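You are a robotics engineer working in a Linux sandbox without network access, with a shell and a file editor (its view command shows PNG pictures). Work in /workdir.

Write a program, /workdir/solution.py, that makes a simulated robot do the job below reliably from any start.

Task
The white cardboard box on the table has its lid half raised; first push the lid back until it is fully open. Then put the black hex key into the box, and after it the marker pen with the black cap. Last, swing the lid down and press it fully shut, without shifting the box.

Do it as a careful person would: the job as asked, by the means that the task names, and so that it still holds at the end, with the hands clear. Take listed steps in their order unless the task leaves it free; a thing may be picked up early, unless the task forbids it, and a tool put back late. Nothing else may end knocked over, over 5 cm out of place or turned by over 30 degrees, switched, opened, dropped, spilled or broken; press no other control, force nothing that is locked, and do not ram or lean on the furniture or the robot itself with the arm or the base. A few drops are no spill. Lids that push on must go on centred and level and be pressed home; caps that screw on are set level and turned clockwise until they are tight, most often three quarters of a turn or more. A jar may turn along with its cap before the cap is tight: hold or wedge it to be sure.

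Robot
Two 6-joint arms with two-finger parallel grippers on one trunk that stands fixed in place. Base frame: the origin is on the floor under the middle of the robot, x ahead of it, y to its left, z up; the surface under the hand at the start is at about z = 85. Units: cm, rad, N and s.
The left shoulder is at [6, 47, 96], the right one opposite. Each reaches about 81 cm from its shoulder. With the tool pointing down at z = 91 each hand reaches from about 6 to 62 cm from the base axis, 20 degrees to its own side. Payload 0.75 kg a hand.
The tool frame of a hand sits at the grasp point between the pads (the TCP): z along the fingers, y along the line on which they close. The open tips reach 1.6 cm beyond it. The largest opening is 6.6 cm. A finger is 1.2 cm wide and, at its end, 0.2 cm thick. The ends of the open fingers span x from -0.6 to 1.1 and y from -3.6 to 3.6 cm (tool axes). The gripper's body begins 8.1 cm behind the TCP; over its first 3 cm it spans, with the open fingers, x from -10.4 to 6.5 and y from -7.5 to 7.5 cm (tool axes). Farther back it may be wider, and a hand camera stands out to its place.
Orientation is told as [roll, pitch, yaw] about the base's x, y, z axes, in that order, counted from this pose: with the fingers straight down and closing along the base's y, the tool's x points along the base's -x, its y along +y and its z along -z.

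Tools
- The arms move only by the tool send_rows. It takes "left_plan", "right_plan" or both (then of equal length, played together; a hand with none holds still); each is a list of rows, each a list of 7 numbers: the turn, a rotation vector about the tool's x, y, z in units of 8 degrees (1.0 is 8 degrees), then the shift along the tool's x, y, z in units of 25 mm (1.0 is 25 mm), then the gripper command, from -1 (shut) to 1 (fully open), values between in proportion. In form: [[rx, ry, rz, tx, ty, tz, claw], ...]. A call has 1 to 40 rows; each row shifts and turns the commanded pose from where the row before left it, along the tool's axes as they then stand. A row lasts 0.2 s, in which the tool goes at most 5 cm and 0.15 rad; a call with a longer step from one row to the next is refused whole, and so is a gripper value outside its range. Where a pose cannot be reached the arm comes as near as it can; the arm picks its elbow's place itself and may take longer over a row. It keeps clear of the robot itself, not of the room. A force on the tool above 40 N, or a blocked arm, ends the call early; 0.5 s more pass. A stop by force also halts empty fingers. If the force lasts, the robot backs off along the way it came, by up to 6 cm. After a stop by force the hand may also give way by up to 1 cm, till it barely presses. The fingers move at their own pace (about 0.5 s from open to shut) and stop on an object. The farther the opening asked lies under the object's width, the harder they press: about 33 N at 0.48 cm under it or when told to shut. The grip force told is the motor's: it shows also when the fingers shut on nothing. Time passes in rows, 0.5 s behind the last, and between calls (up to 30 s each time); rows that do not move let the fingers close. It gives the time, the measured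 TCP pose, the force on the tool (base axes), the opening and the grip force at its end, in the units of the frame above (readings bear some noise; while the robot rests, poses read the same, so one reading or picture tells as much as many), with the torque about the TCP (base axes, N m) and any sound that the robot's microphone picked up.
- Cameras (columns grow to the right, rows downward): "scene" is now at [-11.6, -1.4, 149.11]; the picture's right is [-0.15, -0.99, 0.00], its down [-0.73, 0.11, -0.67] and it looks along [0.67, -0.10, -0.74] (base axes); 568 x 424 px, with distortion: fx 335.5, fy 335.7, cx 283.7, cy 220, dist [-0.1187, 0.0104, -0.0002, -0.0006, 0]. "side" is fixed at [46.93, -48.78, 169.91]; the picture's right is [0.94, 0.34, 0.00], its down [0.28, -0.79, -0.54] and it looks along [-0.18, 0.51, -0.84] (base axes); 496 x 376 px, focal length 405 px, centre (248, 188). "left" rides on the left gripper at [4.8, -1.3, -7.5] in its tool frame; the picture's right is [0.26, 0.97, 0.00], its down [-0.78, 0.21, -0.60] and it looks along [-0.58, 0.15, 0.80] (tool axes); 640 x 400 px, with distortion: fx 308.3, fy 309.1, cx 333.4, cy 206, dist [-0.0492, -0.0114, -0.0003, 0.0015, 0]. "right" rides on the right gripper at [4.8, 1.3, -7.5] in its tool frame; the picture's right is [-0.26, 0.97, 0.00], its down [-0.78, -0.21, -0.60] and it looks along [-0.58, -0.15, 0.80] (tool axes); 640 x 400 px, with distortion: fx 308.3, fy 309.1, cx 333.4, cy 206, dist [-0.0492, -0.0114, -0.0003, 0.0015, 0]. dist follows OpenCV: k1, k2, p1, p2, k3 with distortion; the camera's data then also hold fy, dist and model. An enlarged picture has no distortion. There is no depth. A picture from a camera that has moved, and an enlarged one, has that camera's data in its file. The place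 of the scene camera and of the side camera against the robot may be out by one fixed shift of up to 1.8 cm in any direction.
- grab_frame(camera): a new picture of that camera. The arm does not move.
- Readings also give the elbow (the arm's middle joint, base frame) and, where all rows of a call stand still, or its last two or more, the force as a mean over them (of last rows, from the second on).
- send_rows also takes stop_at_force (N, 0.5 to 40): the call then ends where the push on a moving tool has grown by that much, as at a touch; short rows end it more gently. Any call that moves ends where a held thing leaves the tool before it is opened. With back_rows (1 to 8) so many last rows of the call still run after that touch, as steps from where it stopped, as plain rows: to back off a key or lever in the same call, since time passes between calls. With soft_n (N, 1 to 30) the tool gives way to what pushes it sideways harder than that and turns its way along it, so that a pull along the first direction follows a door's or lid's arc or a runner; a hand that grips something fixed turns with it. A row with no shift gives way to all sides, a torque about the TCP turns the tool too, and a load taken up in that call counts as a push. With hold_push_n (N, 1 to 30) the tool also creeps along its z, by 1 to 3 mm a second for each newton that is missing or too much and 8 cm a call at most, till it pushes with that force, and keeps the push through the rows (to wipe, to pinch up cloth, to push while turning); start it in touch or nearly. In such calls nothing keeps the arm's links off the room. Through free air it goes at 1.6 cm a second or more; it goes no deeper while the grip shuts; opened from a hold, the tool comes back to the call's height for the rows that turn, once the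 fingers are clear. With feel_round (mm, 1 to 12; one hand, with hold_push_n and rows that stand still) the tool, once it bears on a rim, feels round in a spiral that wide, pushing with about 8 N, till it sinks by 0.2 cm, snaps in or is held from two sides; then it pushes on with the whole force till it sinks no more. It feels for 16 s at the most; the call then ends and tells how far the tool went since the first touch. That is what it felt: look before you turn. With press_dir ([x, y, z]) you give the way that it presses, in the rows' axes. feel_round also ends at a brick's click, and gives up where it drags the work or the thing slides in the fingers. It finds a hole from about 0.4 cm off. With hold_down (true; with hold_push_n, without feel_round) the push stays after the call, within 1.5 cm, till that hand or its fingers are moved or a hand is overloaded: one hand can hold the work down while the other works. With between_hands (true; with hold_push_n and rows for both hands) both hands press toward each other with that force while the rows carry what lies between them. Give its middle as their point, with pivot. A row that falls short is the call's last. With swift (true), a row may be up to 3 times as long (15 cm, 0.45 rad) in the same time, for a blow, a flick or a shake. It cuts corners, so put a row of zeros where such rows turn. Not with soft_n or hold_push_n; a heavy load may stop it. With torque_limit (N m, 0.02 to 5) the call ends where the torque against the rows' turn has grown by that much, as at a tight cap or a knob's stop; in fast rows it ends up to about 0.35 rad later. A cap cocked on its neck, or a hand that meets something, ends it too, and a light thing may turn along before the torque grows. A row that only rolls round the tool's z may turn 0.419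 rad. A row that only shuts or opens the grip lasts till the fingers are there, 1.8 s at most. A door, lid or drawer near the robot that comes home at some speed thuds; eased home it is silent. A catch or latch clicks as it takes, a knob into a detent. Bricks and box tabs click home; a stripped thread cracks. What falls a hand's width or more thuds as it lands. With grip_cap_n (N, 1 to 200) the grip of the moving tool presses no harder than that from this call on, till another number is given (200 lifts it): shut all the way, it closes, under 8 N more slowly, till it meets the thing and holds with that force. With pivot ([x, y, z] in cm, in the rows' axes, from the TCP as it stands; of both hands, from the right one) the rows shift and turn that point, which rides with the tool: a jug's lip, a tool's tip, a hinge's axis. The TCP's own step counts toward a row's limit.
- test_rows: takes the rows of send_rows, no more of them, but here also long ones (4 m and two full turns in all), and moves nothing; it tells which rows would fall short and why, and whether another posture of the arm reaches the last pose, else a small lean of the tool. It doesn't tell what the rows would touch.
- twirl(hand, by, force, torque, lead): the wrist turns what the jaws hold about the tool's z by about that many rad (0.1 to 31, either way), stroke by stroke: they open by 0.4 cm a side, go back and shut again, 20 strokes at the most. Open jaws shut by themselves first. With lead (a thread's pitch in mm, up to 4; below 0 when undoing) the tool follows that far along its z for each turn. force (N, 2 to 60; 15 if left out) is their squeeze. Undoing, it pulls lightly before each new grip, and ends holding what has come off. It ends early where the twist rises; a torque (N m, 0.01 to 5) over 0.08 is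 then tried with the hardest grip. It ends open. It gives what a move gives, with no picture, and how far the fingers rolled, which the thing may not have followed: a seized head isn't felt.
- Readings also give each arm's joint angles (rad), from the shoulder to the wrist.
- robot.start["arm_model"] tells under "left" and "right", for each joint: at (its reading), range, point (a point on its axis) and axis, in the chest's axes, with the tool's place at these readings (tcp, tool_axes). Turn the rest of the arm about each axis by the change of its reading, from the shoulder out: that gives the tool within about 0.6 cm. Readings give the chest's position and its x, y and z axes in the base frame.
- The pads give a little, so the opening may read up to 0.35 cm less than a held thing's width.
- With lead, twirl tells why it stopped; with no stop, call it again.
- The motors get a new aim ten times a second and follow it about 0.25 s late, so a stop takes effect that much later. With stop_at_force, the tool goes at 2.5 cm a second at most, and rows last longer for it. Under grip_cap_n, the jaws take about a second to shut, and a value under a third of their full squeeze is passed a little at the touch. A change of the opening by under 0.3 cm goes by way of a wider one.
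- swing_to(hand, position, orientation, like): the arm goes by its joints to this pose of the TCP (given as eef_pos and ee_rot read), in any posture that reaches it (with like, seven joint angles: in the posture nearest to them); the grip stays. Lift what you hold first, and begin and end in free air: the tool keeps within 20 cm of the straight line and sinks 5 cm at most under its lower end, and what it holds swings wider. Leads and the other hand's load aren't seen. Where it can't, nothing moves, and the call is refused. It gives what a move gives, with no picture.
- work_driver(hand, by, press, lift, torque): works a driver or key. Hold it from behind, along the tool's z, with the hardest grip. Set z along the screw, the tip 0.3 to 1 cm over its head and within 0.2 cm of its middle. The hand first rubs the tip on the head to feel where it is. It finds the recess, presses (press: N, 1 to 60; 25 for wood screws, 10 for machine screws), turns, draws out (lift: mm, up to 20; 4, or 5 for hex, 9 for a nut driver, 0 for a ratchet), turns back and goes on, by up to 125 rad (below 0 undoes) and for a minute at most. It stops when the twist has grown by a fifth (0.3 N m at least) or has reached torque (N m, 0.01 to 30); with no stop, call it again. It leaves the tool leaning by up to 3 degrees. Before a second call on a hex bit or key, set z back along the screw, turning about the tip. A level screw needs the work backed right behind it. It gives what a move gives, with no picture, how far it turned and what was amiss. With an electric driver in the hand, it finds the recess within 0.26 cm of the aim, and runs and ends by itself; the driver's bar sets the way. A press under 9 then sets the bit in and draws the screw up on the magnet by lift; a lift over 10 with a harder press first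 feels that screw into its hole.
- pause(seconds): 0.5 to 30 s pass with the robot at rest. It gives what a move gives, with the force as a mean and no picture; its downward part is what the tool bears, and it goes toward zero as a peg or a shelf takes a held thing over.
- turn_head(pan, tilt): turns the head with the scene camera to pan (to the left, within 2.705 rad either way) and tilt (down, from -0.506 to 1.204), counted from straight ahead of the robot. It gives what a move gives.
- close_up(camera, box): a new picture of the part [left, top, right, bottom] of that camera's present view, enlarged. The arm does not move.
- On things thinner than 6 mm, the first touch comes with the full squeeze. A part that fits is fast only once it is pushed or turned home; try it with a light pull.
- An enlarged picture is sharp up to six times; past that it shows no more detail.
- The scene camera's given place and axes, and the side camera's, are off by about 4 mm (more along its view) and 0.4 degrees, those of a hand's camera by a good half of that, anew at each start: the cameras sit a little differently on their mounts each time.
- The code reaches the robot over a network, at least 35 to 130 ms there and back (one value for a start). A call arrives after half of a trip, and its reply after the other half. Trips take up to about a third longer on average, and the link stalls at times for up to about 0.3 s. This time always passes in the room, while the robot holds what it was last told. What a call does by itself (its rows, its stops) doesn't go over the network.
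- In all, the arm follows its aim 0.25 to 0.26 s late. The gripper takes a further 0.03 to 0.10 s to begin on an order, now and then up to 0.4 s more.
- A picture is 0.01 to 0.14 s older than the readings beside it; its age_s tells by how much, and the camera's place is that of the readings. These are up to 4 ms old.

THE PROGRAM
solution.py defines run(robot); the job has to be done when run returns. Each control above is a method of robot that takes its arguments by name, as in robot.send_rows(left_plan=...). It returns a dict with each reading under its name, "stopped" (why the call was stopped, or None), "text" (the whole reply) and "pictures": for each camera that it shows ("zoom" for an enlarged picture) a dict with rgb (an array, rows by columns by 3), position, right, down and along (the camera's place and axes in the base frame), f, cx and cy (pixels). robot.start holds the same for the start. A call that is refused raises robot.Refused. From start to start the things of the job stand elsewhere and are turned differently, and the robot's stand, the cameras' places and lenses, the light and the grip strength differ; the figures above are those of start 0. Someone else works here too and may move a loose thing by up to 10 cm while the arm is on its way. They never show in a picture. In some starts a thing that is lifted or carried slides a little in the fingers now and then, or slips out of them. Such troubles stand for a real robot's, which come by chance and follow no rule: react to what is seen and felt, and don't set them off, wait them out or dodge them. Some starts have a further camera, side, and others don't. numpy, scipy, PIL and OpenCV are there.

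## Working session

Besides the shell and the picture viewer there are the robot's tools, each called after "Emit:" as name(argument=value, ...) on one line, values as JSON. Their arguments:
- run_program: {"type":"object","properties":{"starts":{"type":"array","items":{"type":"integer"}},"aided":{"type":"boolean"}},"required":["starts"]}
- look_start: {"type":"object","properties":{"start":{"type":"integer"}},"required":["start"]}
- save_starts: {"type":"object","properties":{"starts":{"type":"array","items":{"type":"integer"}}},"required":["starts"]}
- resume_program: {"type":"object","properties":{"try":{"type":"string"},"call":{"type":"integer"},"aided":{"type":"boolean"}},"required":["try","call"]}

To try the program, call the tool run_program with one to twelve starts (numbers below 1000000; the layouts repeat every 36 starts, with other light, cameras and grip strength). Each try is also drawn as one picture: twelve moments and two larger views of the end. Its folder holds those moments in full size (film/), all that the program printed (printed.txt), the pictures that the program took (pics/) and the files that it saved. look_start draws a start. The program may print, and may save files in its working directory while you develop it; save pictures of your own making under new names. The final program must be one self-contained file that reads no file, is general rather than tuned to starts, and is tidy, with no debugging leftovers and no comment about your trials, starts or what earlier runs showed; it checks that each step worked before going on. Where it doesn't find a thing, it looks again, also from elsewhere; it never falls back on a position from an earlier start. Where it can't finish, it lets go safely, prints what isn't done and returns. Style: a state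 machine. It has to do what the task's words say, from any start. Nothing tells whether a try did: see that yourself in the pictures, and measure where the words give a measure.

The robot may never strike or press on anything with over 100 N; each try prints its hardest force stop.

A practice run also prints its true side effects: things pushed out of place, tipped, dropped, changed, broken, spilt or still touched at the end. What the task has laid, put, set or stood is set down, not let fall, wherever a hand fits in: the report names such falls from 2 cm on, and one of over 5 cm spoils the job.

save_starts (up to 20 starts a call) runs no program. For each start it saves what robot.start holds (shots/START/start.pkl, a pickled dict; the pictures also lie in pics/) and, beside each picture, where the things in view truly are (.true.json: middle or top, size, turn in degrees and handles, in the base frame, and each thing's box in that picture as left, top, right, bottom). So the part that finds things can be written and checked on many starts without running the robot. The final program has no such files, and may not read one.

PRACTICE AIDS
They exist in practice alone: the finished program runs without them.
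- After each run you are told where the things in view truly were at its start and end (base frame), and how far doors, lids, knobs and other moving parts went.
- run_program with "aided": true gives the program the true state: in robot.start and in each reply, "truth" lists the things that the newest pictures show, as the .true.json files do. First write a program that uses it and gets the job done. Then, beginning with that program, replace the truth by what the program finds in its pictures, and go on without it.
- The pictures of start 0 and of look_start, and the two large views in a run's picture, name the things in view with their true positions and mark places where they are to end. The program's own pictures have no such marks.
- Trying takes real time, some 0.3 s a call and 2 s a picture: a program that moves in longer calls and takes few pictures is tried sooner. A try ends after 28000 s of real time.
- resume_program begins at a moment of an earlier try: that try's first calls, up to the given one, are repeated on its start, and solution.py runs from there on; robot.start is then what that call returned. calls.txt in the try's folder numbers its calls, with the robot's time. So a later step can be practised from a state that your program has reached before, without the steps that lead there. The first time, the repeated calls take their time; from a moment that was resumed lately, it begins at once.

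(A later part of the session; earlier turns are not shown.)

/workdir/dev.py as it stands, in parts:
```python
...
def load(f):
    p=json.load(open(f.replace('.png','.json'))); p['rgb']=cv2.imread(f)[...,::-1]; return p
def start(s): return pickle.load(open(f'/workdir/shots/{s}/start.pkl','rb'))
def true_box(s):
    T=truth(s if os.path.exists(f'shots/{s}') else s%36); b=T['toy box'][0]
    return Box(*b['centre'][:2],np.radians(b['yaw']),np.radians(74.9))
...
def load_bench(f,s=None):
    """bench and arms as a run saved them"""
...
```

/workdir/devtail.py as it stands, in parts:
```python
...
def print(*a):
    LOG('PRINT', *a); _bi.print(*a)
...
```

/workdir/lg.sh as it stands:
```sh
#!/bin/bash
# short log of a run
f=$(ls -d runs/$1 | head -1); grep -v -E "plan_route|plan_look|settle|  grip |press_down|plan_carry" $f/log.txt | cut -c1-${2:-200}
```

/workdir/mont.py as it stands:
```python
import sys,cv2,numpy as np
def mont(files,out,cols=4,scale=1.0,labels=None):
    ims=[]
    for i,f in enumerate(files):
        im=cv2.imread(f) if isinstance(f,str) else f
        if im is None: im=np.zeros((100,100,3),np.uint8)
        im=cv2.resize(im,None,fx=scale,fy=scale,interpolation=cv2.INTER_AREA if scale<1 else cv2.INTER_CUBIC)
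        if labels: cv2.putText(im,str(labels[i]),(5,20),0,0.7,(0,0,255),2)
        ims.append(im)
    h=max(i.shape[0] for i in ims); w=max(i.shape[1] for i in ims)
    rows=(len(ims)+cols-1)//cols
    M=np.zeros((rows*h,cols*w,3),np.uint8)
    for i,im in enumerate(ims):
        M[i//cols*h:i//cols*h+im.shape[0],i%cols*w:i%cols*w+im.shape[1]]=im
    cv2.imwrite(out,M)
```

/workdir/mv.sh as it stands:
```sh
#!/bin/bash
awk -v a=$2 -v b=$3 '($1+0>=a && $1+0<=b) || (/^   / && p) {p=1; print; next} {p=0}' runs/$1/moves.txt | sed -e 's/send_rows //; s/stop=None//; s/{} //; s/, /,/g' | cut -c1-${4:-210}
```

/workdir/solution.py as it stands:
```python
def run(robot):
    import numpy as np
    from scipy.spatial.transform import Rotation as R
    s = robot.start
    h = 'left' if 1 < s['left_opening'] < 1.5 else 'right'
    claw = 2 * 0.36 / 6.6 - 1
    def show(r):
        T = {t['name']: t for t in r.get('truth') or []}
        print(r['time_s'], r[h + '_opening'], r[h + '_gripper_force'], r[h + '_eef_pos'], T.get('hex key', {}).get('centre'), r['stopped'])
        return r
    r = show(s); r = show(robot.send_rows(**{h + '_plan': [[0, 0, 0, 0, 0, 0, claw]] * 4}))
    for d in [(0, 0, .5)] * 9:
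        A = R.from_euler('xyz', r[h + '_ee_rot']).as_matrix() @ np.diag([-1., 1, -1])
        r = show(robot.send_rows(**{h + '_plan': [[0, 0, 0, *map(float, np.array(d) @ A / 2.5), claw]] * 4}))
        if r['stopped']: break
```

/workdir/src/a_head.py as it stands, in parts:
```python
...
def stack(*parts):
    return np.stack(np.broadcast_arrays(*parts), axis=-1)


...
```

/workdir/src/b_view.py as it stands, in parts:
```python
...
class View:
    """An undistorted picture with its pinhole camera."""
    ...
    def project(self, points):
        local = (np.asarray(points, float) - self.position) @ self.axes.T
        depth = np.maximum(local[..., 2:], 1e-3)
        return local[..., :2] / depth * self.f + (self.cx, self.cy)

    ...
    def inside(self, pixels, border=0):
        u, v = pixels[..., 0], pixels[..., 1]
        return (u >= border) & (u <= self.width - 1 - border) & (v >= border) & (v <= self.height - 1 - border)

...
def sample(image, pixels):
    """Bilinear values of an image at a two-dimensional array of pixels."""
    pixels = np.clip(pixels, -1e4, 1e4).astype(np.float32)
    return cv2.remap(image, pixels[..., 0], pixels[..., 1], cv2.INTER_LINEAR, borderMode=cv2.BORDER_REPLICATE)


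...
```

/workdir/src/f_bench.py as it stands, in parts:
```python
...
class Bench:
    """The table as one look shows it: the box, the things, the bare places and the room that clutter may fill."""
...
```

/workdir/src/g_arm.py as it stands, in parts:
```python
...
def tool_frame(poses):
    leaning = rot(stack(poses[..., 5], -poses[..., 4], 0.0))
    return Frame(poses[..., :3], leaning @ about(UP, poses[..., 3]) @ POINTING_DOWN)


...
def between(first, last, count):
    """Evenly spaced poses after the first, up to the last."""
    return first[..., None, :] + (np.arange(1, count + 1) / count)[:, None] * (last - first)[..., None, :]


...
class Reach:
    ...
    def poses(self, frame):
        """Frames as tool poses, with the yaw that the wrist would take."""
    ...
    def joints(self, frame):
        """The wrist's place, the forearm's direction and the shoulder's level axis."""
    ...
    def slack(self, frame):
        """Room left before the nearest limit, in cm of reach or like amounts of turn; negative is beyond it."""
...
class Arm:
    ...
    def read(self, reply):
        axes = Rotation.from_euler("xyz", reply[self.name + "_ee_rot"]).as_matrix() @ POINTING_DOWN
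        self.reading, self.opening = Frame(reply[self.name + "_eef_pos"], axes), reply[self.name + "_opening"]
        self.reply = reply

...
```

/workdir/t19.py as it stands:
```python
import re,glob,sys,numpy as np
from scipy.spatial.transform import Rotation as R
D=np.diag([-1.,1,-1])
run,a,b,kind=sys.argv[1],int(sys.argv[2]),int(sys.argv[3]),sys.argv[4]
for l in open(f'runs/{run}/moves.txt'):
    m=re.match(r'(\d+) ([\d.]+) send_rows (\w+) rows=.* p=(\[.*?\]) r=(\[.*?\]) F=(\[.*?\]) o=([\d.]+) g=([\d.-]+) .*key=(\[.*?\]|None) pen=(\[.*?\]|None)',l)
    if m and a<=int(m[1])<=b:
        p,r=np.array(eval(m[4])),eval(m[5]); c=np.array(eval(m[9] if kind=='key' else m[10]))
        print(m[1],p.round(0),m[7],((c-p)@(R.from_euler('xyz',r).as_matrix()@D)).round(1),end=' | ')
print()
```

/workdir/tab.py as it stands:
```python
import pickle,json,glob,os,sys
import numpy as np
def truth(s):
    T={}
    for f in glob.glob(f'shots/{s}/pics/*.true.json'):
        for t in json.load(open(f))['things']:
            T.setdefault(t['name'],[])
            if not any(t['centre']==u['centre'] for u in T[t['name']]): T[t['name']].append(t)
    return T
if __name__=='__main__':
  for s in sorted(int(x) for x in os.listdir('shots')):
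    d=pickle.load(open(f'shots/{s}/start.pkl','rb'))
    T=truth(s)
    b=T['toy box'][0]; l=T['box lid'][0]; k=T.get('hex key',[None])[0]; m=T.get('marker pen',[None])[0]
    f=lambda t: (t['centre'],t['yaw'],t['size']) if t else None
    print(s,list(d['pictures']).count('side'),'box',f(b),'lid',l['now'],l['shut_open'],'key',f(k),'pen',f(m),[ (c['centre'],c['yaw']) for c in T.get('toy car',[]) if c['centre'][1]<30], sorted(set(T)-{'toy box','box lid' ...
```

```bash
cd /workdir && ./lg.sh 016_start6 160 | head -30; cat src/d_fit.py | sed -n 1,233p
```

```text
[  0     0s] start ========== cpu 0
[  7    11s] survey ========== cpu 0
[  9    11s]   measure_box box [42.42  7.44] yaw 267.9 lid 74.8 | err [1.12 1.24] -0.1 true lid 74.9 q 0.85 cam [-0.   -0.    0.   -0.   -0.    0.23] (0.6s)
[ 10    11s]   find marker pen [ 47.6 -31.4] yaw 91 side 1 sc 0.99 | err [1.  1.3] -2 z 85.9 (0.8s)
[ 13    11s]   find hex key [102.51 -60.92] yaw 349 side -1 sc 0.78 | err [ 47.98 -53.52] -177 z 85.2 (5.0s)
[ 13    11s] next_action marker pen [ 47.6 -31.4] yaw 91 side 1 sc 0.99 | err [1.  1.3] -2 z 85.9 ; hex key [102.51 -60.92] yaw 349 side -1 sc 0.78 | err [ 47.9
[ 13    11s]   plan hex key lid 150 None (0.0s)
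[ 13    11s]   plan hex key lid 75 None (0.0s)
[ 13    11s]   plan marker pen lid 150 r cost 1.84 grip [ 0.53 -0.29 -0.04  1.88] spot [43.16  6.4 ] (1.8s)
[ 13    11s] open_lid ========== cpu 10
[ 13    11s]   plan_stroke left to 135 cost 0.30 open 0.0 n [ 1.24  0.52 -0.11 -8.51  7.78  0.    0.03 -0.02  0.05] (1.7s)
[ 22    34s]   learn left saw [ 1.35 -1.8   1.07] [ 1.49  1.12 -0.04] sd [0.15 0.34 0.14] [0.12 0.05 0.08] total [ 1.24 -1.75  1.04] [1.48 1.1  0.  ] (0.0s)
[ 32    50s]   learn left saw [ 0.18  0.21 -0.05] [-0.42  0.46 -0.59] sd [0.23 0.23 0.16] [0.09 0.11 0.07] total [ 1.36 -1.5   1.05] [1.22 1.37 0.  ] (0.0s)
[ 32    50s]   calibrate q 0.79 seen 0.90 (8.1s)
[ 58    86s] survey ========== cpu 22
[ 66    95s]   measure_box box [42.42  7.43] yaw 268.0 lid 150.9 | err [1.12 1.23] -0.0 true lid 150.0 q 0.83 cam [ 0.  0. -0. -0. -0. -0.] (1.1s)
[ 67    95s]   find marker pen [ 47.6  -31.45] yaw 91 side 1 sc 0.98 | err [1.   1.25] -2 z 85.9 (0.8s)
[ 70    95s]   find None (4.8s)
[ 70    95s] next_action marker pen [ 47.6  -31.45] yaw 91 side 1 sc 0.98 | err [1.   1.25] -2 z 85.9 ; hex key [102.51 -60.92] yaw 349 side -1 sc 0.78 | err [ 
[ 70    95s]   plan hex key lid 150 None (0.0s)
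[ 70    95s]   plan hex key lid 85 None (0.0s)
[ 70    95s] fetch ========== cpu 31
[ 70    95s] PRINT FETCH: no way found to carry the hex key
[ 70    95s] recover ========== cpu 31
[ 70    95s] survey ========== cpu 31
[ 72    95s]   measure_box box [42.42  7.43] yaw 268.0 lid 150.8 | err [1.12 1.23] -0.0 true lid 150.0 q 0.83 cam [ 0.  0. -0. -0. -0. -0.] (1.0s)
[ 73    95s]   find marker pen [ 47.67 -31.45] yaw 92 side 1 sc 0.98 | err [1.07 1.25] -1 z 85.9 (0.8s)
[ 76    95s]   find hex key [102.63 -60.9 ] yaw 349 side -1 sc 0.78 | err [ 48.1  -53.49] -177 z 85.2 (5.2s)
[ 76    95s] next_action marker pen [ 47.67 -31.45] yaw 92 side 1 sc 0.98 | err [1.07 1.25] -1 z 85.9 ; hex key [102.63 -60.9 ] yaw 349 side -1 sc 0.78 | err [ 
[ 76    95s]   plan hex key lid 150 None (0.0s)
class Evidence:
    """What a picture says about the box: its edges, and where the warm grey of card shows."""

    BINS, NO_SAY = 8, 0.3

    def __init__(self, view, expected=None):
        self.view = view
        self.light, self.warm, redness = view.tones(0.8)
        light, warm, redness = view.tones(2.0)
        clipped = grow(cv2.blur(view.rgb.max(axis=2), (3, 3)) >= 250, 1)
        bright = np.percentile(light[view.valid], 90)
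        self.blind = grow(self.light < bright - 1.15, 3) | grow(~view.valid, 2)
        plain = ~self.blind & ~clipped & (light > bright - 0.6)
        plain &= np.abs(redness - np.median(redness[plain] if plain.any() else redness)) < 0.08
        around = plain if expected is None else plain & ~grow(expected.silhouette(view), 12)
        around = around if around.sum() > 500 else plain
        cool = np.percentile(warm[around], 45) if around.any() else 0.0
        neutral = np.abs(redness - np.median(redness[around] if around.any() else redness)) < 0.1
        card = np.clip((warm - cool - 0.025) / 0.04, 0, 1) * np.clip((cool + 0.3 - warm) / 0.05, 0, 1)
        self.card = np.where(self.blind, 0.4, np.where(clipped, 0.1, card * neutral)).astype(np.float32)
        self.warm = cv2.GaussianBlur(self.warm, (0, 0), 1.0)
        self._edges = {}

    @staticmethod
    def strength(light_slope, warm_slope):
        slope = np.sqrt(light_slope ** 2 + (1.5 * warm_slope) ** 2)
        return slope ** 2 / (slope ** 2 + 0.018 ** 2)

    def edges(self, spread):
        """Edge strength for each direction of the normal, spread over some pixels."""
        if spread not in self._edges:
            slopes = [cv2.Sobel(image, cv2.CV_32F, *order, scale=0.125)
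                      for image in (self.light, self.warm) for order in ((1, 0), (0, 1))]
            maps = []
            for angle in np.arange(self.BINS) * np.pi / self.BINS:
                c, s = np.cos(angle), np.sin(angle)
                across = self.strength(c * slopes[0] + s * slopes[1], c * slopes[2] + s * slopes[3])
                aligned = (c * slopes[0] + s * slopes[1]) ** 2 / (slopes[0] ** 2 + slopes[1] ** 2 + 1e-9)
                edge = cv2.GaussianBlur(np.where(self.blind, 0, across * aligned ** 3).astype(np.float32), (0, 0), 0.8)
                edge = cv2.dilate(edge, cv2.getStructuringElement(cv2.MORPH_ELLIPSE, (2 * spread + 1,) * 2))
                maps.append(np.where(self.blind, self.NO_SAY, cv2.GaussianBlur(edge, (0, 0), 0.6 * spread)))
            self._edges[spread] = np.array(maps, np.float32)
        return self._edges[spread]

    def template(self, box, view, spacing):
        """Box-frame points to test a pose with: on visible edges, on the card and just off it."""
        points, directions = box.outline(spacing, view)
        grid = np.array(list(itertools.product((0.12, 0.37, 0.63, 0.88), (0.2, 0.8))))
        on_card = np.vstack([corner + grid @ (first, second) for corner, first, second in box.panels()[:6]])
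        eye = box.to_local(view.position)
        side = unit(np.cross(directions, points - eye))
        off_card = np.vstack([points + 1.2 * side, points - 1.2 * side])
        off_card = off_card[box.hides(2 * off_card - eye, eye) == 0]
        return points, directions, on_card, off_card

    def _along_edges(self, points, directions, to_pixels, spread):
        view, pixels = self.view, to_pixels(points)
        along = to_pixels(points + 0.3 * directions) - pixels
        bins = np.rint(np.arctan2(along[..., 0], -along[..., 1]) * self.BINS / np.pi).astype(int) % self.BINS
        u = np.clip(np.rint(pixels[..., 0]), 0, view.width - 1).astype(int)
        v = np.clip(np.rint(pixels[..., 1]), 0, view.height - 1).astype(int)
        return np.where(view.inside(pixels), self.edges(spread)[bins, v, u], self.NO_SAY)

    def score(self, template, to_pixels, spread):
        """Rates many like poses at once; to_pixels maps box-frame points to (pose, point, 2) pixels."""
        points, directions, on_card, off_card = template
        on = self.view.lookup(self.card, to_pixels(on_card), 0.4).mean(axis=1)
        off = self.view.lookup(self.card, to_pixels(off_card), 0.4).mean(axis=1) if len(off_card) else 0.4
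        return self._along_edges(points, directions, to_pixels, spread).mean(axis=1) + 0.5 * (on - off)

    def support(self, box, view):
        """Rates a pose against unlike ones: the length of edge that bears it out, each stretch counted once."""
        def to_pixels(points):
            return view.project(box.to_world(points))[None]

        template = self.template(box, view, 1.0)
        pixels = to_pixels(template[0]) * length(box.origin - view.position) / view.f
        crowding = np.maximum(1 - length(pixels - pixels.swapaxes(0, 1)), 0).sum(axis=0)
        edges = (self._along_edges(*template[:2], to_pixels, 1)[0] - self.NO_SAY) / crowding
        return 0.5 * self.score(template, to_pixels, 1)[0] + edges.sum() / 80


class Fit:
    """A box and a camera correction that explain a picture.

    The ten numbers are changes of the box's x, y, yaw and lid, then the camera's turn and shift.
    """

    def __init__(self, evidence, box, sigma, pivot=None):
        self.evidence, self.prior, self.sigma = evidence, box, np.maximum(np.array(sigma, float), 1e-5)
        self.pivot = evidence.view.position if pivot is None else pivot
        self.change, self.covariance = np.zeros(10), np.diag(self.sigma ** 2)
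        self.quality, self.seen = 0.0, 0.0

    def at(self, change):
        box = Box(*(self.prior.origin[:2] + change[:2]), self.prior.yaw + change[2], self.prior.lid + change[3])
        return box, self.evidence.view.moved(change[4:], self.pivot)

    @property
    def box(self):
        return self.at(self.change)[0]

    @property
    def view(self):
        return self.at(self.change)[1]

    def _pixels(self, changes, points, lid):
        """Pixels of box-frame points (made for this lid angle) under each of many changes."""
        view = self.evidence.view
        local = np.broadcast_to(points, (len(changes),) + points.shape).copy()
        on_lid = self.prior.lid_gaps(points, lid) < self.prior.wall_gaps(points)
        swing = about(-AHEAD, self.prior.lid + changes[:, 3] - lid)
        local[:, on_lid] = (points[on_lid] - Box.HINGE) @ swing.transpose(0, 2, 1) + Box.HINGE
        origin = self.prior.origin + changes[:, :3] * (1, 1, 0) - changes[:, 7:] - self.pivot
        world = Frame(origin, about(UP, self.prior.yaw + changes[:, 2])).to_world(local)
        return view.project(world @ rot(changes[:, 4:7]) + self.pivot)

    def search(self, spreads=(7, 7, 4, 4, 2, 2), count=1500):
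        """Cross-entropy search over the prior."""
        mean, cover = self.change, np.diag(self.sigma ** 2)
        for step, spread in enumerate(spreads):
            box, view = self.at(mean)
            template = self.evidence.template(box, view, 2.0)
            changes = RANDOM.multivariate_normal(mean, cover, count * (4 if step == 0 else 1))
            score = self.evidence.score(template, lambda points: self._pixels(changes, points, box.lid), spread)
            score -= 0.004 * ((changes / self.sigma) ** 2).sum(axis=1)
            best = changes[np.argsort(-score)[:50]]
            mean, cover = best[:20].mean(axis=0), 1.5 * np.cov(best.T) + np.diag((0.02 * self.sigma) ** 2)
        self.change = mean
        return self

    def _profiles(self, reach):
        """Visible edge points with their normals and the edge strength along those."""
        box, view = self.at(self.change)
        points, directions = box.outline(0.6, view)
        pixels = view.project(box.to_world(points))
        along = view.project(box.to_world(points + 0.3 * directions)) - pixels
        keep = (length(along) > 0.3) & (view.lookup(self.evidence.blind, pixels, True) == 0)
        self.seen = keep.sum() / max(len(keep), 1)
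        points, pixels, along = points[keep], pixels[keep], unit(along[keep])
        if len(points) < 20:
            return None
        normals = along[:, ::-1] * (-1, 1)
        steps = np.arange(-reach - 0.5, reach + 0.75, 0.5)
        lines = pixels[:, None] + steps[None, :, None] * normals[:, None]
        light, warm = (sum(sample(image, lines + k * along[:, None]) for k in (-3, -1.5, 0, 1.5, 3)) / 5
                       for image in (self.evidence.light, self.evidence.warm))
        light, warm = light[:, 2:] - light[:, :-2], warm[:, 2:] - warm[:, :-2]
        slope = np.hypot(light, 1.5 * warm)
        peak = np.zeros_like(slope, bool)
        peak[:, 1:-1] = (slope[:, 1:-1] >= slope[:, :-2]) & (slope[:, 1:-1] > slope[:, 2:])
        peak &= view.lookup(self.evidence.blind, lines[:, 1:-1], True) == 0
        return points, pixels, normals, steps[1:-1], self.evidence.strength(light, warm) * peak

    def refine(self, widths=(5, 4, 3, 2.5, 2, 1.5, 1.5, 1.2)):
        """Pulls the model's edges onto the picture's."""
        for width in widths:
            found = self._profiles(int(3 * width))
            if found is None:
                self.quality = 0.0
                return self
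            points, pixels, normals, steps, strength = found
            pull = strength * np.exp(-0.5 * (steps / width) ** 2)
            weight, miss = pull.max(axis=1), steps[pull.argmax(axis=1)]
            nudged = self._pixels(self.change + 1e-4 * np.eye(10), points, self.box.lid)
            slopes = np.einsum("kni,ni->nk", nudged - pixels, normals) / 1e-4
            normal = slopes.T @ (weight[:, None] * slopes) / 4 + np.diag(self.sigma ** -2)
            self.change = self.change + np.linalg.solve(normal, slopes.T @ (weight * miss) / 4 - self.change / self.sigma ** 2)
        self.quality = weight.mean()
        self.covariance = np.linalg.inv(normal)
        return self

    def polished(self, hops=40):
        """The best of many fits refined from near this one, since an edge may have latched onto its neighbour."""
        best = self.refine()
        for _ in range(hops):
            other = copy.copy(best)
            other.change = RANDOM.multivariate_normal(best.change, best.covariance * RANDOM.uniform(4, 22) ** 2)
            best = max(best, other.refine((3, 2.5, 2, 1.5, 1.2)), key=lambda fit: fit.quality - 0.003 * fit.surprise)
        return best

    @property
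    def surprise(self):
        return ((self.change / self.sigma) ** 2).sum()

    def rating(self):
        return 0.5 * self.quality + self.evidence.support(*self.at(self.change)) - 0.004 * self.surprise


def scan_for_box(evidence, lids):
    """The likeliest poses of the box anywhere on the table, best first."""
    view, found = evidence.view, []
    xs, ys = np.meshgrid(np.arange(18, 80, 1.5), np.arange(-60, 60, 1.5))
    cells = np.c_[xs.ravel(), ys.ravel(), np.full(xs.size, TABLE)]
    probes = np.array(list(itertools.product((-3, 3), (-3, 3), (2, 7))))
    card = view.lookup(evidence.card, view.project(cells[:, None] + probes)).mean(axis=1)
    cells = cells[card > min(0.55, 0.8 * card.max())]
    blocks = np.floor(cells[:, :2] / 15).astype(int)
    for block in np.unique(blocks, axis=0):
        places = cells[(blocks == block).all(axis=1)]
        for lid, yaw in itertools.product(lids, np.radians(np.arange(0, 360, 8))):
            box = Box(*places.mean(axis=0)[:2], yaw, lid)
            score = evidence.score(evidence.template(box, view, 2.5),
                                   lambda points: view.project(points @ box.axes.T + places[:, None]), 3)
            found.append((score.max(), Box(*places[score.argmax(), :2], yaw, lid)))
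    kept = []
    for _, box in sorted(found, key=lambda item: -item[0]):
        if all(np.linalg.norm(box.origin - other.origin) > 4 or abs(wrap(box.yaw - other.yaw)) > 0.3
               or box.lid != other.lid for other in kept):
            kept.append(box)
    return kept[:5]


def find_box(view, last, lids):
    """The best fit of the box to a scene picture, or None; where it was last is favoured."""
    def fitted(box, room):
        sigma = room * np.array([0.5, 0.5, 0.03, 0.04, 0.0015, 0.0015, 0.0015, 0, 0, 0.1])
        return Fit(evidence, box, sigma).search((3, 2, 1), 400).refine((3, 2, 1.5, 1.2, 1, 1))

    def with_likeliest_lid(box):
        swung = (box.with_lid(lid) for lid in np.radians(np.arange(0, 154, 3)))
        return max(swung, key=lambda other: evidence.support(other, view))

    def rating(fit):
        return fit.rating() + 0.12 * (last is not None and fit.box.apart(last) < 1.0)

    evidence = Evidence(view)
    fits = [fitted(box, 2.7) for box in scan_for_box(evidence, lids)]
    if last is not None:
        fits += [fitted(last, 1.2), fitted(with_likeliest_lid(last), 1.2)]
    if fits:
        fits.append(fitted(with_likeliest_lid(max(fits, key=rating).box), 1.2))
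    return max(fits, key=rating, default=None)
```

```bash
cd /workdir && ./mv.sh 016_start11 421 428 130; cat > /tmp/q.py <<'E'
from dev import *
b,arms=load_bench('runs/016_start11/bench_411.pkl')
a=arms[0]; print(a.reach.range, start(11)['arm_model']['left']['at'])
p0=np.array([46.99,11.35,112.97,2.,0.62,-0.6]); p1=np.array([34.94,-1.46,98.39,2.15,0.99,0.22])
P=between(p0,p1,12); F=tool_frame(P)
wrist, fore, side = a.reach.joints(F); fingers=F.axes[...,2]
bend, bend_axis = np.arccos(np.clip(dot(fore, fingers), -1, 1)), np.cross(fore, fingers)
print(np.c_[bend,np.arctan2(dot(np.cross(side, bend_axis), fore), dot(side, bend_axis)),np.arctan2(dot(bend_axis, F.axes[..., 0]), dot(bend_axis, F.axes[..., 1])),a.reach.slack(F),a.reach.poses(F)[:,3]])
E
python -c "exec(open('/tmp/q.py').read())"
```

```text
421 715.9 left rows=4 p=[48.07,12.02,113.09] r=[-0.369,0.773,1.866] F=[-10.9,8.0,-5.4] o=0.0 g=24.0  lid=150.0 box=[54.9,10.0,89.3
422 717.6 left rows=4 p=[43.04,14.06,112.94] r=[-0.406,0.852,1.831] F=[14.4,-10.6,6.3] o=0.0 g=23.8  lid=150.0 box=[54.9,10.0,89.3
423 719.3 left rows=5 p=[36.51,16.9,115.07] r=[-0.478,0.976,1.768] F=[9.7,-8.5,8.1] o=0.0 g=24.8  lid=150.0 box=[54.9,10.0,89.3] k
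424 720.7 left rows=4 p=[30.85,18.94,115.66] r=[-0.578,1.068,1.67] F=[8.9,-8.4,7.0] o=0.0 g=24.5  lid=150.0 box=[54.9,10.0,89.3] k
425 721.9 left rows=4 p=[27.99,20.33,116.22] r=[-0.632,1.115,1.607] F=[8.9,-8.4,7.5] o=0.0 g=24.6  lid=150.0 box=[54.9,10.0,89.3] 
      left hand out of reach,approached as far as the arm can: row 3 (row 3: joint 6 at its end (1 is at the shoulder); short by 1
426 722.8 left rows=5 p=[28.0,20.41,116.1] r=[-0.642,1.103,1.599] F=[5.6,-9.0,2.2] o=0.0 g=24.3  lid=150.0 box=[54.9,10.0,89.3] ke
      left hand out of reach,approached as far as the arm can: row 1 (row 1: joint 6 at its end (1 is at the shoulder); short by 0
427 723.7 left rows=10 p=[28.02,20.71,115.61] r=[-0.623,1.073,1.624] F=[-1.6,1.3,-9.8] o=0.0 g=24.3  lid=150.0 box=[54.9,10.0,89.3
      left hand out of reach,approached as far as the arm can: row 1 (row 1: joint 6 at its end (1 is at the shoulder); short by 0
428 725.4 left rows=3 p=[29.15,25.0,115.63] r=[-0.314,0.993,1.831] F=[-1.0,-2.0,-9.4] o=0.0 g=24.5  lid=150.0 box=[54.9,10.0,89.3]
[[-3.05  3.05]
 [-1.82  1.22]
 [ 0.    0.  ]
 [ 0.03  3.11]
 [-3.05  3.05]
 [-1.83  2.2 ]
 [-3.05  3.05]] [-0.70616, -0.24278, 0.0, 1.54915, -0.00087, 1.86541, -0.70721]
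[[ 0.73  0.05 -2.77  3.78  2.01]
 [ 0.74  0.22 -2.92  0.62  2.02]
 [ 0.77  0.38 -3.07 -2.37  2.04]
 [ 0.81  0.52  3.08 -2.44  2.05]
 [ 0.87  0.63  2.96 -0.14  2.06]
 [ 0.94  0.73  2.87  1.78  2.08]
 [ 1.01  0.81  2.79  3.33 -4.2 ]
 [ 1.09  0.87  2.73  4.56 -4.18]
 [ 1.17  0.92  2.68  5.5  -4.17]
 [ 1.25  0.96  2.65  6.18 -4.16]
 [ 1.34  1.    2.62  6.03 -4.15]
 [ 1.43  1.03  2.61  5.1  -4.13]]
```

```bash
cd /workdir && cat > /tmp/q.py <<'E'
from dev import *
b,arms=load_bench('runs/016_start7/bench_306.pkl')
ims=[];labs=[]
for f in sorted(glob.glob('runs/016_start7/pics/*.png')):
    n=int(f.split('/')[-1][:3])
    if 340<n<560 and 'scene' not in f:
        v=View(load(f)); p=v.project(np.array([32.2,-11.5,85.2]))
        if v.inside(p,10):
            steps=np.arange(0,30,1/12); places=stack(48-steps[:,None],3-steps,85.25)
            ims.append(sample(v.rgb,v.project(places))[...,::-1].copy()); labs.append(f.split('/')[-1][:-4])
v=b.view; ims.append(sample(v.rgb,v.project(places))[...,::-1].copy()); labs.append('scene')
print(labs); mont(ims[-8:],'v/a.png',4,1,labs[-8:])
E
python -c "exec(open('/tmp/q.py').read())"
```

```text
['342_left', '351_left', '367_right', '380_right', '393_left', '469_left', '476_left', '485_left', '505_right', '538_left', '544_left', '554_left', 'scene']
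```

View /workdir/v/a.png

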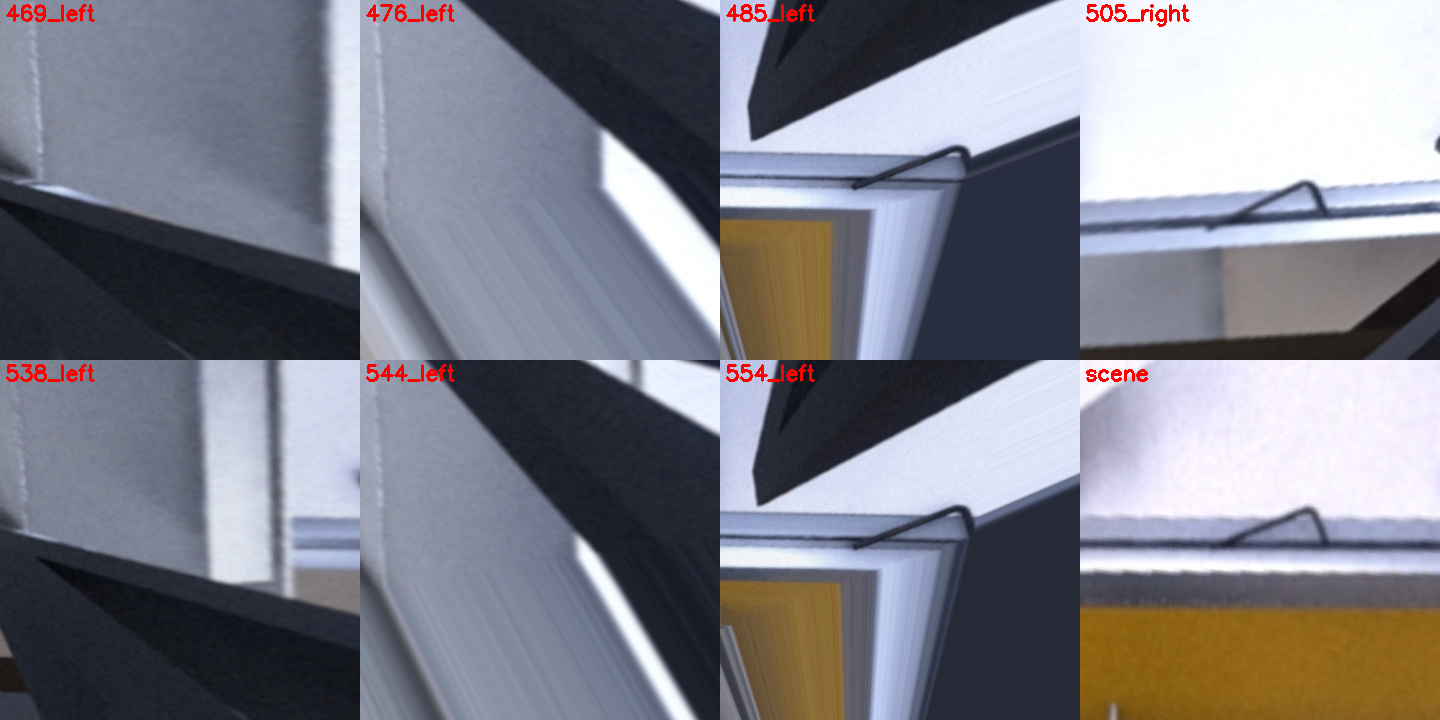

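```bash
cd /workdir && python t19.py 016_start7 136 182 pen; ./mv.sh 016_start7 154 164 250 | sed 's/lid=.*key=/key=/'; cat > /tmp/q.py <<'E'
from dev import *
out=[]
for s in range(36):
    v=View(start(s)['pictures']['scene']); b=Bench(true_box(s),v,{})
    ys=np.where(b.bare.any(axis=0))[0]; xs=b.bare.argmax(axis=0)[ys]; k=np.abs(xs-b.front)<3
    T=truth(s)
    out.append(f"{s}: f{b.front} sl{np.degrees(np.polyfit(ys[k],xs[k],1)[0]):.1f} k{np.array(T['hex key'][0]['centre'][:2]).round() if 'hex key' in T else ''} p{np.array(T['marker pen'][0]['centre'][:2]).round() if 'marker pen' in T else ''} b{true_box(s).origin[:2].round()} {np.degrees(true_box(s).yaw):.0f}")
print('\n'.join(out))
E
python -c "exec(open('/tmp/q.py').read())"
```

```text
136 [ 37. -35.  87.] 1.56 [-1.8 -0.1  0.1] | 137 [ 37. -35.  87.] 1.56 [-1.9 -0.1  0.1] | 138 [ 37. -35.  89.] 1.56 [-1.8 -0.1  0.1] | 139 [ 38. -35.  91.] 1.56 [-1.8 -0.1  0.1] | 140 [ 38. -33.  96.] 1.56 [-1.8 -0.1  0. ] | 141 [ 39. -31.  99.] 1.56 [-0.8 -0.2  5.1] | 142 [ 39. -29. 101.] 1.56 [-0.8 -0.2  5.1] | 143 [ 39. -26. 101.] 1.56 [-0.8 -0.1  5.3] | 144 [ 39. -24. 101.] 1.56 [-0.7  0.1  5.3] | 145 [ 39. -21. 101.] 1.56 [-0.5  0.1  5.2] | 146 [ 39. -18. 101.] 1.56 [-0.3  0.1  5.2] | 147 [ 39. -16. 101.] 1.56 [-0.2  0.   5.3] | 148 [ 39. -13.  98.] 1.56 [-0.3 -0.   5.3] | 149 [38. -9. 96.] 1.56 [-1.6 -0.5  4.1] | 150 [ 38. -10.  89.] 1.52 [-1.9 -0.2  1.6] | 152 [38. -9. 90.] 1.52 [-1.9 -0.3  1.5] | 153 [38. -9. 90.] 1.52 [-1.9 -0.3  1.5] | 154 [38. -9. 91.] 1.52 [-1.9 -0.2  1.5] | 155 [39. -8. 91.] 1.52 [-1.9 -0.2  1.4] | 156 [39. -8. 90.] 1.52 [-1.9 -0.2  1.5] | 157 [39. -8. 88.] 1.48 [-1.9 -0.3  1.1] | 158 [39. -8. 88.] 1.48 [-1.9 -0.2  1.1] | 159 [39. -8. 88.] 1.48 [-1.9 -0.2  1.1] | 160 [39. -7. 88.] 1.48 [-1.9 -0.2  1.1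] | 161 [39. -7. 88.] 1.48 [-1.9 -0.3  1.1] | 162 [39. -8. 88.] 1.48 [-1.9 -0.2  1.1] | 163 [38. -9. 88.] 1.48 [-1.9 -0.2  1.2] | 164 [38. -9. 91.] 1.48 [-1.9 -0.2  1.1] | 165 [ 38. -11.  94.] 1.48 [-1.9 -0.3  1.2] | 166 [ 39. -14.  98.] 1.48 [-1.8 -0.3  1.1] | 167 [ 39. -15. 100.] 1.48 [-1.8 -0.2  1.1] | 168 [ 39. -18. 100.] 1.48 [-1.9 -0.1  1.1] | 169 [ 39. -21. 100.] 1.48 [-1.9 -0.1  1. ] | 170 [ 39. -24. 100.] 1.48 [-2.1 -0.   1.1] | 171 [ 39. -27. 100.] 1.48 [-2.3 -0.1  1. ] | 172 [ 39. -29. 100.] 1.48 [-2.4 -0.2  1. ] | 173 [ 38. -32.  97.] 1.48 [-2.3 -0.2  1.1] | 174 [ 38. -33.  94.] 1.48 [-2.3 -0.2  1. ] | 175 [ 38. -35.  91.] 1.48 [-2.4 -0.2  1. ] | 176 [ 38. -35.  91.] 1.48 [-2.4 -0.3  1. ] | 177 [ 37. -35.  89.] 1.48 [-2.4 -0.2  1.1] | 178 [ 37. -35.  88.] 1.48 [-2.3 -0.1  1. ] | 179 [ 37. -35.  88.] 1.48 [-2.4 -0.2  0.9] | 180 [ 37. -35.  88.] 1.48 [-2.3 -0.2  0.9] | 181 [ 37. -35.  88.] 2.51 [-2.4 -0.2  0.8] | 182 [ 37. -35.  88.] 2.51 [-2.5 -0.2  1.5] | 
154 311.8 right rows=2 p=[38.45,-8.54,91.06] r=[0.005,0.377,-1.134] F=[6.3,4.9,-6.1] o=1.52 g=23.2  key=[39.1,-14.0,85.2] pen=[38.8,-9.7,89.0]
155 313.0 right rows=3 p=[38.69,-8.19,91.16] r=[0.036,0.384,-1.117] F=[10.1,8.0,2.0] o=1.52 g=23.6  key=[39.1,-14.0,85.2] pen=[39.1,-9.4,89.1]
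156 314.3 right rows=3 p=[38.81,-8.03,90.02] r=[0.037,0.386,-1.11] F=[0.9,0.9,5.4] o=1.52 g=22.6  key=[39.1,-14.0,85.2] pen=[39.2,-9.2,87.9]
157 315.5 right rows=3 p=[38.85,-8.05,87.6] r=[0.002,0.37,-1.129] F=[-12.8,-12.4,2.9] o=1.48 g=23.4  key=[39.1,-14.0,85.2] pen=[39.2,-9.4,85.9]
158 316.4 right rows=1 p=[38.84,-7.88,87.61] r=[0.004,0.377,-1.126] F=[-13.1,-11.5,2.3] o=1.48 g=22.8  key=[39.1,-14.0,85.2] pen=[39.2,-9.2,85.9]
159 317.2 right rows=1 p=[39.01,-7.76,87.64] r=[0.007,0.377,-1.124] F=[-13.3,-12.6,0.8] o=1.48 g=23.0  key=[39.1,-14.0,85.2] pen=[39.4,-9.1,85.9]
160 318.1 right rows=1 p=[39.25,-7.49,87.61] r=[0.026,0.384,-1.115] F=[-1.8,-1.2,6.7] o=1.48 g=22.9  key=[39.1,-14.0,85.2] pen=[39.7,-8.8,85.9]
161 321.1 right rows=12 {'hold_push_n': 2.0} p=[39.33,-7.42,87.6] r=[0.03,0.389,-1.115] F=[-3.0,-2.1,7.3] o=1.48 g=22.6  key=[39.1,-14.0,85.2] pen=[39.7,-8.7,85.9]
162 322.3 right rows=3 p=[39.13,-7.7,87.6] r=[0.01,0.38,-1.127] F=[9.9,10.7,1.8] o=1.48 g=23.4  key=[39.1,-14.0,85.2] pen=[39.5,-9.0,85.9]
163 323.7 right rows=4 p=[38.26,-8.8,88.36] r=[-0.03,0.36,-1.138] F=[10.2,9.4,-6.6] o=1.48 g=23.2  key=[39.1,-14.0,85.2] pen=[38.6,-10.1,86.6]
164 325.2 right rows=4 p=[38.2,-8.84,91.04] r=[0.002,0.377,-1.124] F=[6.7,6.0,-6.3] o=1.48 g=23.2  key=[39.1,-14.0,85.2] pen=[38.6,-10.1,89.3]
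0: f25 sl-0.2 k[ 41. -13.] p[ 36. -26.] b[44.  8.] -108
1: f27 sl-0.5 k[44.  2.] p[ 41. -25.] b[52. 13.] 0
2: f41 sl0.9 k[60. -8.] p[ 57. -23.] b[52. 18.] -152
3: f31 sl-0.0 k[ 36. -22.] p[ 41. -35.] b[43.  9.] 131
4: f36 sl-0.6 k[ 46. -15.] p[ 40. -34.] b[48.  6.] -36
5: f41 sl0.5 k[49. -8.] p[ 50. -28.] b[54. 19.] 156
6: f37 sl-0.6 k[55. -6.] p[ 47. -33.] b[41.  6.] -92
7: f36 sl0.1 k[44. -4.] p[ 37. -34.] b[43. 14.] -172
8: f35 sl-0.3 k[ 53. -30.] p[ 48. -45.] b[51.  6.] 75
9: f31 sl-0.2 k[33. -7.] p[ 35. -23.] b[47. 11.] -107
10: f36 sl-0.0 k[ 45. -14.] p[ 41. -30.] b[53.  2.] 149
11: f40 sl0.4 k[ 52. -28.] p[ 49. -34.] b[55. 10.] 151
12: f41 sl0.0 k[54. -7.] p[ 54. -26.] b[52.  8.] 86
13: f31 sl-0.1 k[ 45. -28.] p[ 35. -53.] b[40.  9.] -160
14: f37 sl0.0 k[44. -7.] p[ 39. -28.] b[45. 14.] 49
15: f34 sl0.7 k[ 41. -21.] p[ 49. -49.] b[50.  7.] -137
16: f32 sl0.2 k[ 45. -20.] p[ 40. -41.] b[49. -4.] 26
17: f30 sl-0.1 k[38. -7.] p[ 43. -30.] b[46.  8.] -153
18: f31 sl0.4 k[ 47. -22.] p[ 40. -39.] b[48. -2.] -8
19: f35 sl0.4 k[ 47. -19.] p[ 46. -36.] b[50.  3.] 7
20: f36 sl-0.0 k[ 53. -19.] p[ 54. -33.] b[48.  4.] -165
21: f32 sl0.0 k[ 41. -21.] p[ 48. -31.] b[46.  5.] 36
22: f36 sl-0.1 k[ 40. -22.] p[ 51. -36.] b[49.  1.] -70
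23: f36 sl0.6 k[44. -7.] p[ 50. -21.] b[50. 11.] 26
24: f27 sl-0.1 k[ 42. -12.] p[ 27. -30.] b[34. 25.] 46
25: f38 sl-1.0 k[ 52. -24.] p[ 53. -32.] b[47. 15.] -17
26: f25 sl-0.0 k[39.  0.] p[ 38. -31.] b[41. 19.] -30
27: f30 sl0.0 k[ 42. -20.] p[ 46. -33.] b[49. 10.] 62
28: f31 sl0.3 k[ 46. -16.] p[ 34. -37.] b[45.  9.] 55
29: f36 sl-0.1 k[ 49. -10.] p[ 38. -18.] b[48. 18.] 166
30: f25 sl0.4 k[34. -7.] p[ 39. -24.] b[42. 12.] -95
31: f35 sl-0.8 k[ 45. -21.] p[ 40. -34.] b[51. -4.] 79
32: f32 sl-0.1 k[ 33. -16.] p[ 35. -28.] b[44.  1.] -68
33: f35 sl0.7 k[50. -9.] p[ 53. -34.] b[51.  9.] -39
34: f35 sl-0.5 k[39. -8.] p[ 41. -22.] b[50.  6.] 12
35: f25 sl-0.5 k[40.  4.] p[ 34. -27.] b[32. 25.] 109
```

```bash
cd /workdir && cat > x5.py <<'E'
def run(robot):
    h = 'left' if 1 < robot.start['left_opening'] < 2 else 'right'
    robot.grab_frame(camera=h); robot.grab_frame(camera='scene')
E
cp x5.py solution.py
```

```text
(no output)
```

Emit:
resume_program(try="016_start7", call=139)

```text
start 7: the program ran to its end; ended at 291 s after 2 calls; force stops 0; side effects: marker is still touched; picture: runs/025_start7/film.png
truly, at the start (base frame, cm): box lid middle [43.5, 9.8, 99.7], turned to 74.9 degrees (shut 0.0, open 150.0); hex key middle [44.0, -4.1, 85.2], turned 82.0 degrees; toy box middle [43.0, 13.7, 89.3], turned -172.0 degrees; marker pen middle [36.7, -33.5, 85.9], turned 83.0 degrees; front left wheel middle [42.3, 32.5, 87.8], turned to 0.1 degrees (shut 0.0, open 360.0); bonnet screw middle [43.5, 36.2, 90.7], turned -90.0 degrees; car roof middle [48.2, 36.1, 93.3], turned -90.0 degrees; toy car middle [46.9, 36.2, 90.4], turned -90.0 degrees; rear left wheel middle [52.2, 32.4, 89.4], turned to 0.1 degrees (shut 0.0,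 open 360.0); front right wheel middle [57.9, -22.7, 89.7], turned to 0.0 degrees (shut 0.0, open 360.0); bonnet screw middle [61.8, -23.5, 92.3], turned -35.0 degrees; front left wheel middle [39.4, 46.3, 87.8], turned to 0.1 degrees (shut 0.0, open 360.0); car roof middle [64.7, -19.4, 94.1], turned -35.0 degrees; roof screw middle [65.1, -18.8, 94.2], turned -35.0 degrees; front left wheel middle [58.5, 32.5, 90.5], turned to 0.3 degrees (shut 0.0, open 360.0)
truly, at the end (base frame, cm): box lid middle [43.5, 9.8, 99.7], turned to 74.9 degrees (shut 0.0, open 150.0); hex key middle [39.4, -13.1, 85.2], turned -54.0 degrees; toy box middle [43.0, 13.7, 89.3], turned -172.0 degrees; marker pen middle [38.0, -33.2, 90.4], turned 83.0 degrees; front right wheel middle [57.9, -22.7, 89.7], turned to 0.0 degrees (shut 0.0, open 360.0); car roof middle [61.0, -31.8, 85.3], turned -80.0 degrees; bonnet screw middle [61.8, -23.5, 92.3], turned -35.0 degrees; car roof middle [45.4, 49.9, 93.3], turned -91.0 degrees; toy car middle [63.7, -20.8, 91.5], turned -35.0 degrees; front left wheel middle [39.4, 46.3, 87.8], turned to 0.1 degrees (shut 0.0, open 360.0); car roof middle [64.7, -19.4, 94.1], turned -35.0 degrees; toy car middle [44.1, 49.9, 90.4], turned -91.0 degrees; roof screw middle [65.1, -18.8, 94.2], turned -35.0 degrees; car roof middle [48.2, 36.1, 93.3], turned -90.0 degrees; rear right wheel middle [63.6, -14.5, 89.7], turned to 0.0 degrees (shut 0.0, open 360.0); rear left wheel middle [49.3, 46.2, 89.4], turned to 0.1 degrees (shut 0.0, open 360.0)
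truly, parts that move: box lid turns from 0 (shut) to 150 (open) degrees: 74.9 at the start, 74.9 to 74.9 on the way, 74.9 at the end; front left wheel turns from 0 (shut) to 360 (open) degrees: 0.1 at the start, 0.1 to 0.1 on the way, 0.1 at the end; rear left wheel turns from 0 (shut) to 360 (open) degrees: 0.1 at the start, 0.1 to 0.1 on the way, 0.1 at the end; front right wheel turns from 0 (shut) to 360 (open) degrees: 0 at the start, 0 to 0 on the way, 0 at the end; front left wheel turns from 0 (shut) to 360 (open) degrees: 0.1 at the start, 0.1 to 0.1 on the way, 0.1 at the end; front left wheel turns from 0 (shut) to 360 (open) degrees: 0.3 at the start, 0.3 to 0.3 on the way, 0.3 at the end; rear left wheel turns from 0 (shut) to 360 (open) degrees: 0.1 at the start, 0.1 to 0.1 on the way, 0.1 at the end; rear left wheel turns from 0 (shut) to 360 (open) degrees: 0.1 at the start, 0.1 to 0.1 on the way, 0.1 at the end
```

Emit:
resume_program(try="016_start7", call=143)

```text
start 7: the program ran to its end; ended at 296 s after 2 calls; force stops 0; side effects: marker is still touched; picture: runs/026_start7/film.png
truly, at the start (base frame, cm): box lid middle [43.5, 9.8, 99.7], turned to 74.9 degrees (shut 0.0, open 150.0); hex key middle [44.0, -4.1, 85.2], turned 82.0 degrees; toy box middle [43.0, 13.7, 89.3], turned -172.0 degrees; marker pen middle [36.7, -33.5, 85.9], turned 83.0 degrees; front left wheel middle [42.3, 32.5, 87.8], turned to 0.1 degrees (shut 0.0, open 360.0); bonnet screw middle [43.5, 36.2, 90.7], turned -90.0 degrees; car roof middle [48.2, 36.1, 93.3], turned -90.0 degrees; toy car middle [46.9, 36.2, 90.4], turned -90.0 degrees; rear left wheel middle [52.2, 32.4, 89.4], turned to 0.1 degrees (shut 0.0, open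 360.0); front right wheel middle [57.9, -22.7, 89.7], turned to 0.0 degrees (shut 0.0, open 360.0); bonnet screw middle [61.8, -23.5, 92.3], turned -35.0 degrees; front left wheel middle [39.4, 46.3, 87.8], turned to 0.1 degrees (shut 0.0, open 360.0); car roof middle [64.7, -19.4, 94.1], turned -35.0 degrees; roof screw middle [65.1, -18.8, 94.2], turned -35.0 degrees; front left wheel middle [58.5, 32.5, 90.5], turned to 0.3 degrees (shut 0.0, open 360.0)
truly, at the end (base frame, cm): box lid middle [43.5, 9.8, 99.7], turned to 74.9 degrees (shut 0.0, open 150.0); hex key middle [39.4, -13.1, 85.2], turned -54.0 degrees; toy box middle [43.0, 13.7, 89.3], turned -172.0 degrees; marker pen middle [38.4, -27.2, 96.2], turned 27.0 degrees; front right wheel middle [57.9, -22.7, 89.7], turned to 0.0 degrees (shut 0.0, open 360.0); bonnet screw middle [61.8, -23.5, 92.3], turned -35.0 degrees; car roof middle [64.7, -19.4, 94.1], turned -35.0 degrees; car roof middle [61.0, -31.8, 85.3], turned -80.0 degrees; toy car middle [63.7, -20.8, 91.5], turned -35.0 degrees; roof screw middle [65.1, -18.8, 94.2], turned -35.0 degrees; car roof middle [45.4, 49.9, 93.3], turned -91.0 degrees; rear right wheel middle [63.6, -14.5, 89.7], turned to 0.0 degrees (shut 0.0, open 360.0); front left wheel middle [39.4, 46.3, 87.8], turned to 0.1 degrees (shut 0.0, open 360.0); toy car middle [44.1, 49.9, 90.4], turned -91.0 degrees; car roof middle [48.2, 36.1, 93.3], turned -90.0 degrees; front right wheel middle [42.3, 39.9, 87.8], turned to 0.1 degrees (shut 0.0, open 360.0)
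truly, parts that move: box lid turns from 0 (shut) to 150 (open) degrees: 74.9 at the start, 74.9 to 74.9 on the way, 74.9 at the end; front left wheel turns from 0 (shut) to 360 (open) degrees: 0.1 at the start, 0.1 to 0.1 on the way, 0.1 at the end; rear left wheel turns from 0 (shut) to 360 (open) degrees: 0.1 at the start, 0.1 to 0.1 on the way, 0.1 at the end; front right wheel turns from 0 (shut) to 360 (open) degrees: 0 at the start, 0 to 0 on the way, 0 at the end; front left wheel turns from 0 (shut) to 360 (open) degrees: 0.1 at the start, 0.1 to 0.1 on the way, 0.1 at the end; front left wheel turns from 0 (shut) to 360 (open) degrees: 0.3 at the start, 0.3 to 0.3 on the way, 0.3 at the end; front right wheel turns from 0 (shut) to 360 (open) degrees: 0 at the start, 0 to 0 on the way, 0 at the end; front left wheel turns from 0 (shut) to 360 (open) degrees: 0.1 at the start, 0.1 to 0.1 on the way, 0.1 at the end
```

```bash
cd /workdir && python - <<'E'
from mont import *
import glob
f=sorted(glob.glob('runs/025_start7/pics/*.png'))[-2:]+sorted(glob.glob('runs/026_start7/pics/*.png'))[-2:]
print(f); mont(f,'v/a.png',2,1)
E
```

```text
['runs/025_start7/pics/166_right.png', 'runs/025_start7/pics/167_scene.png', 'runs/026_start7/pics/171_right.png', 'runs/026_start7/pics/172_scene.png']
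```

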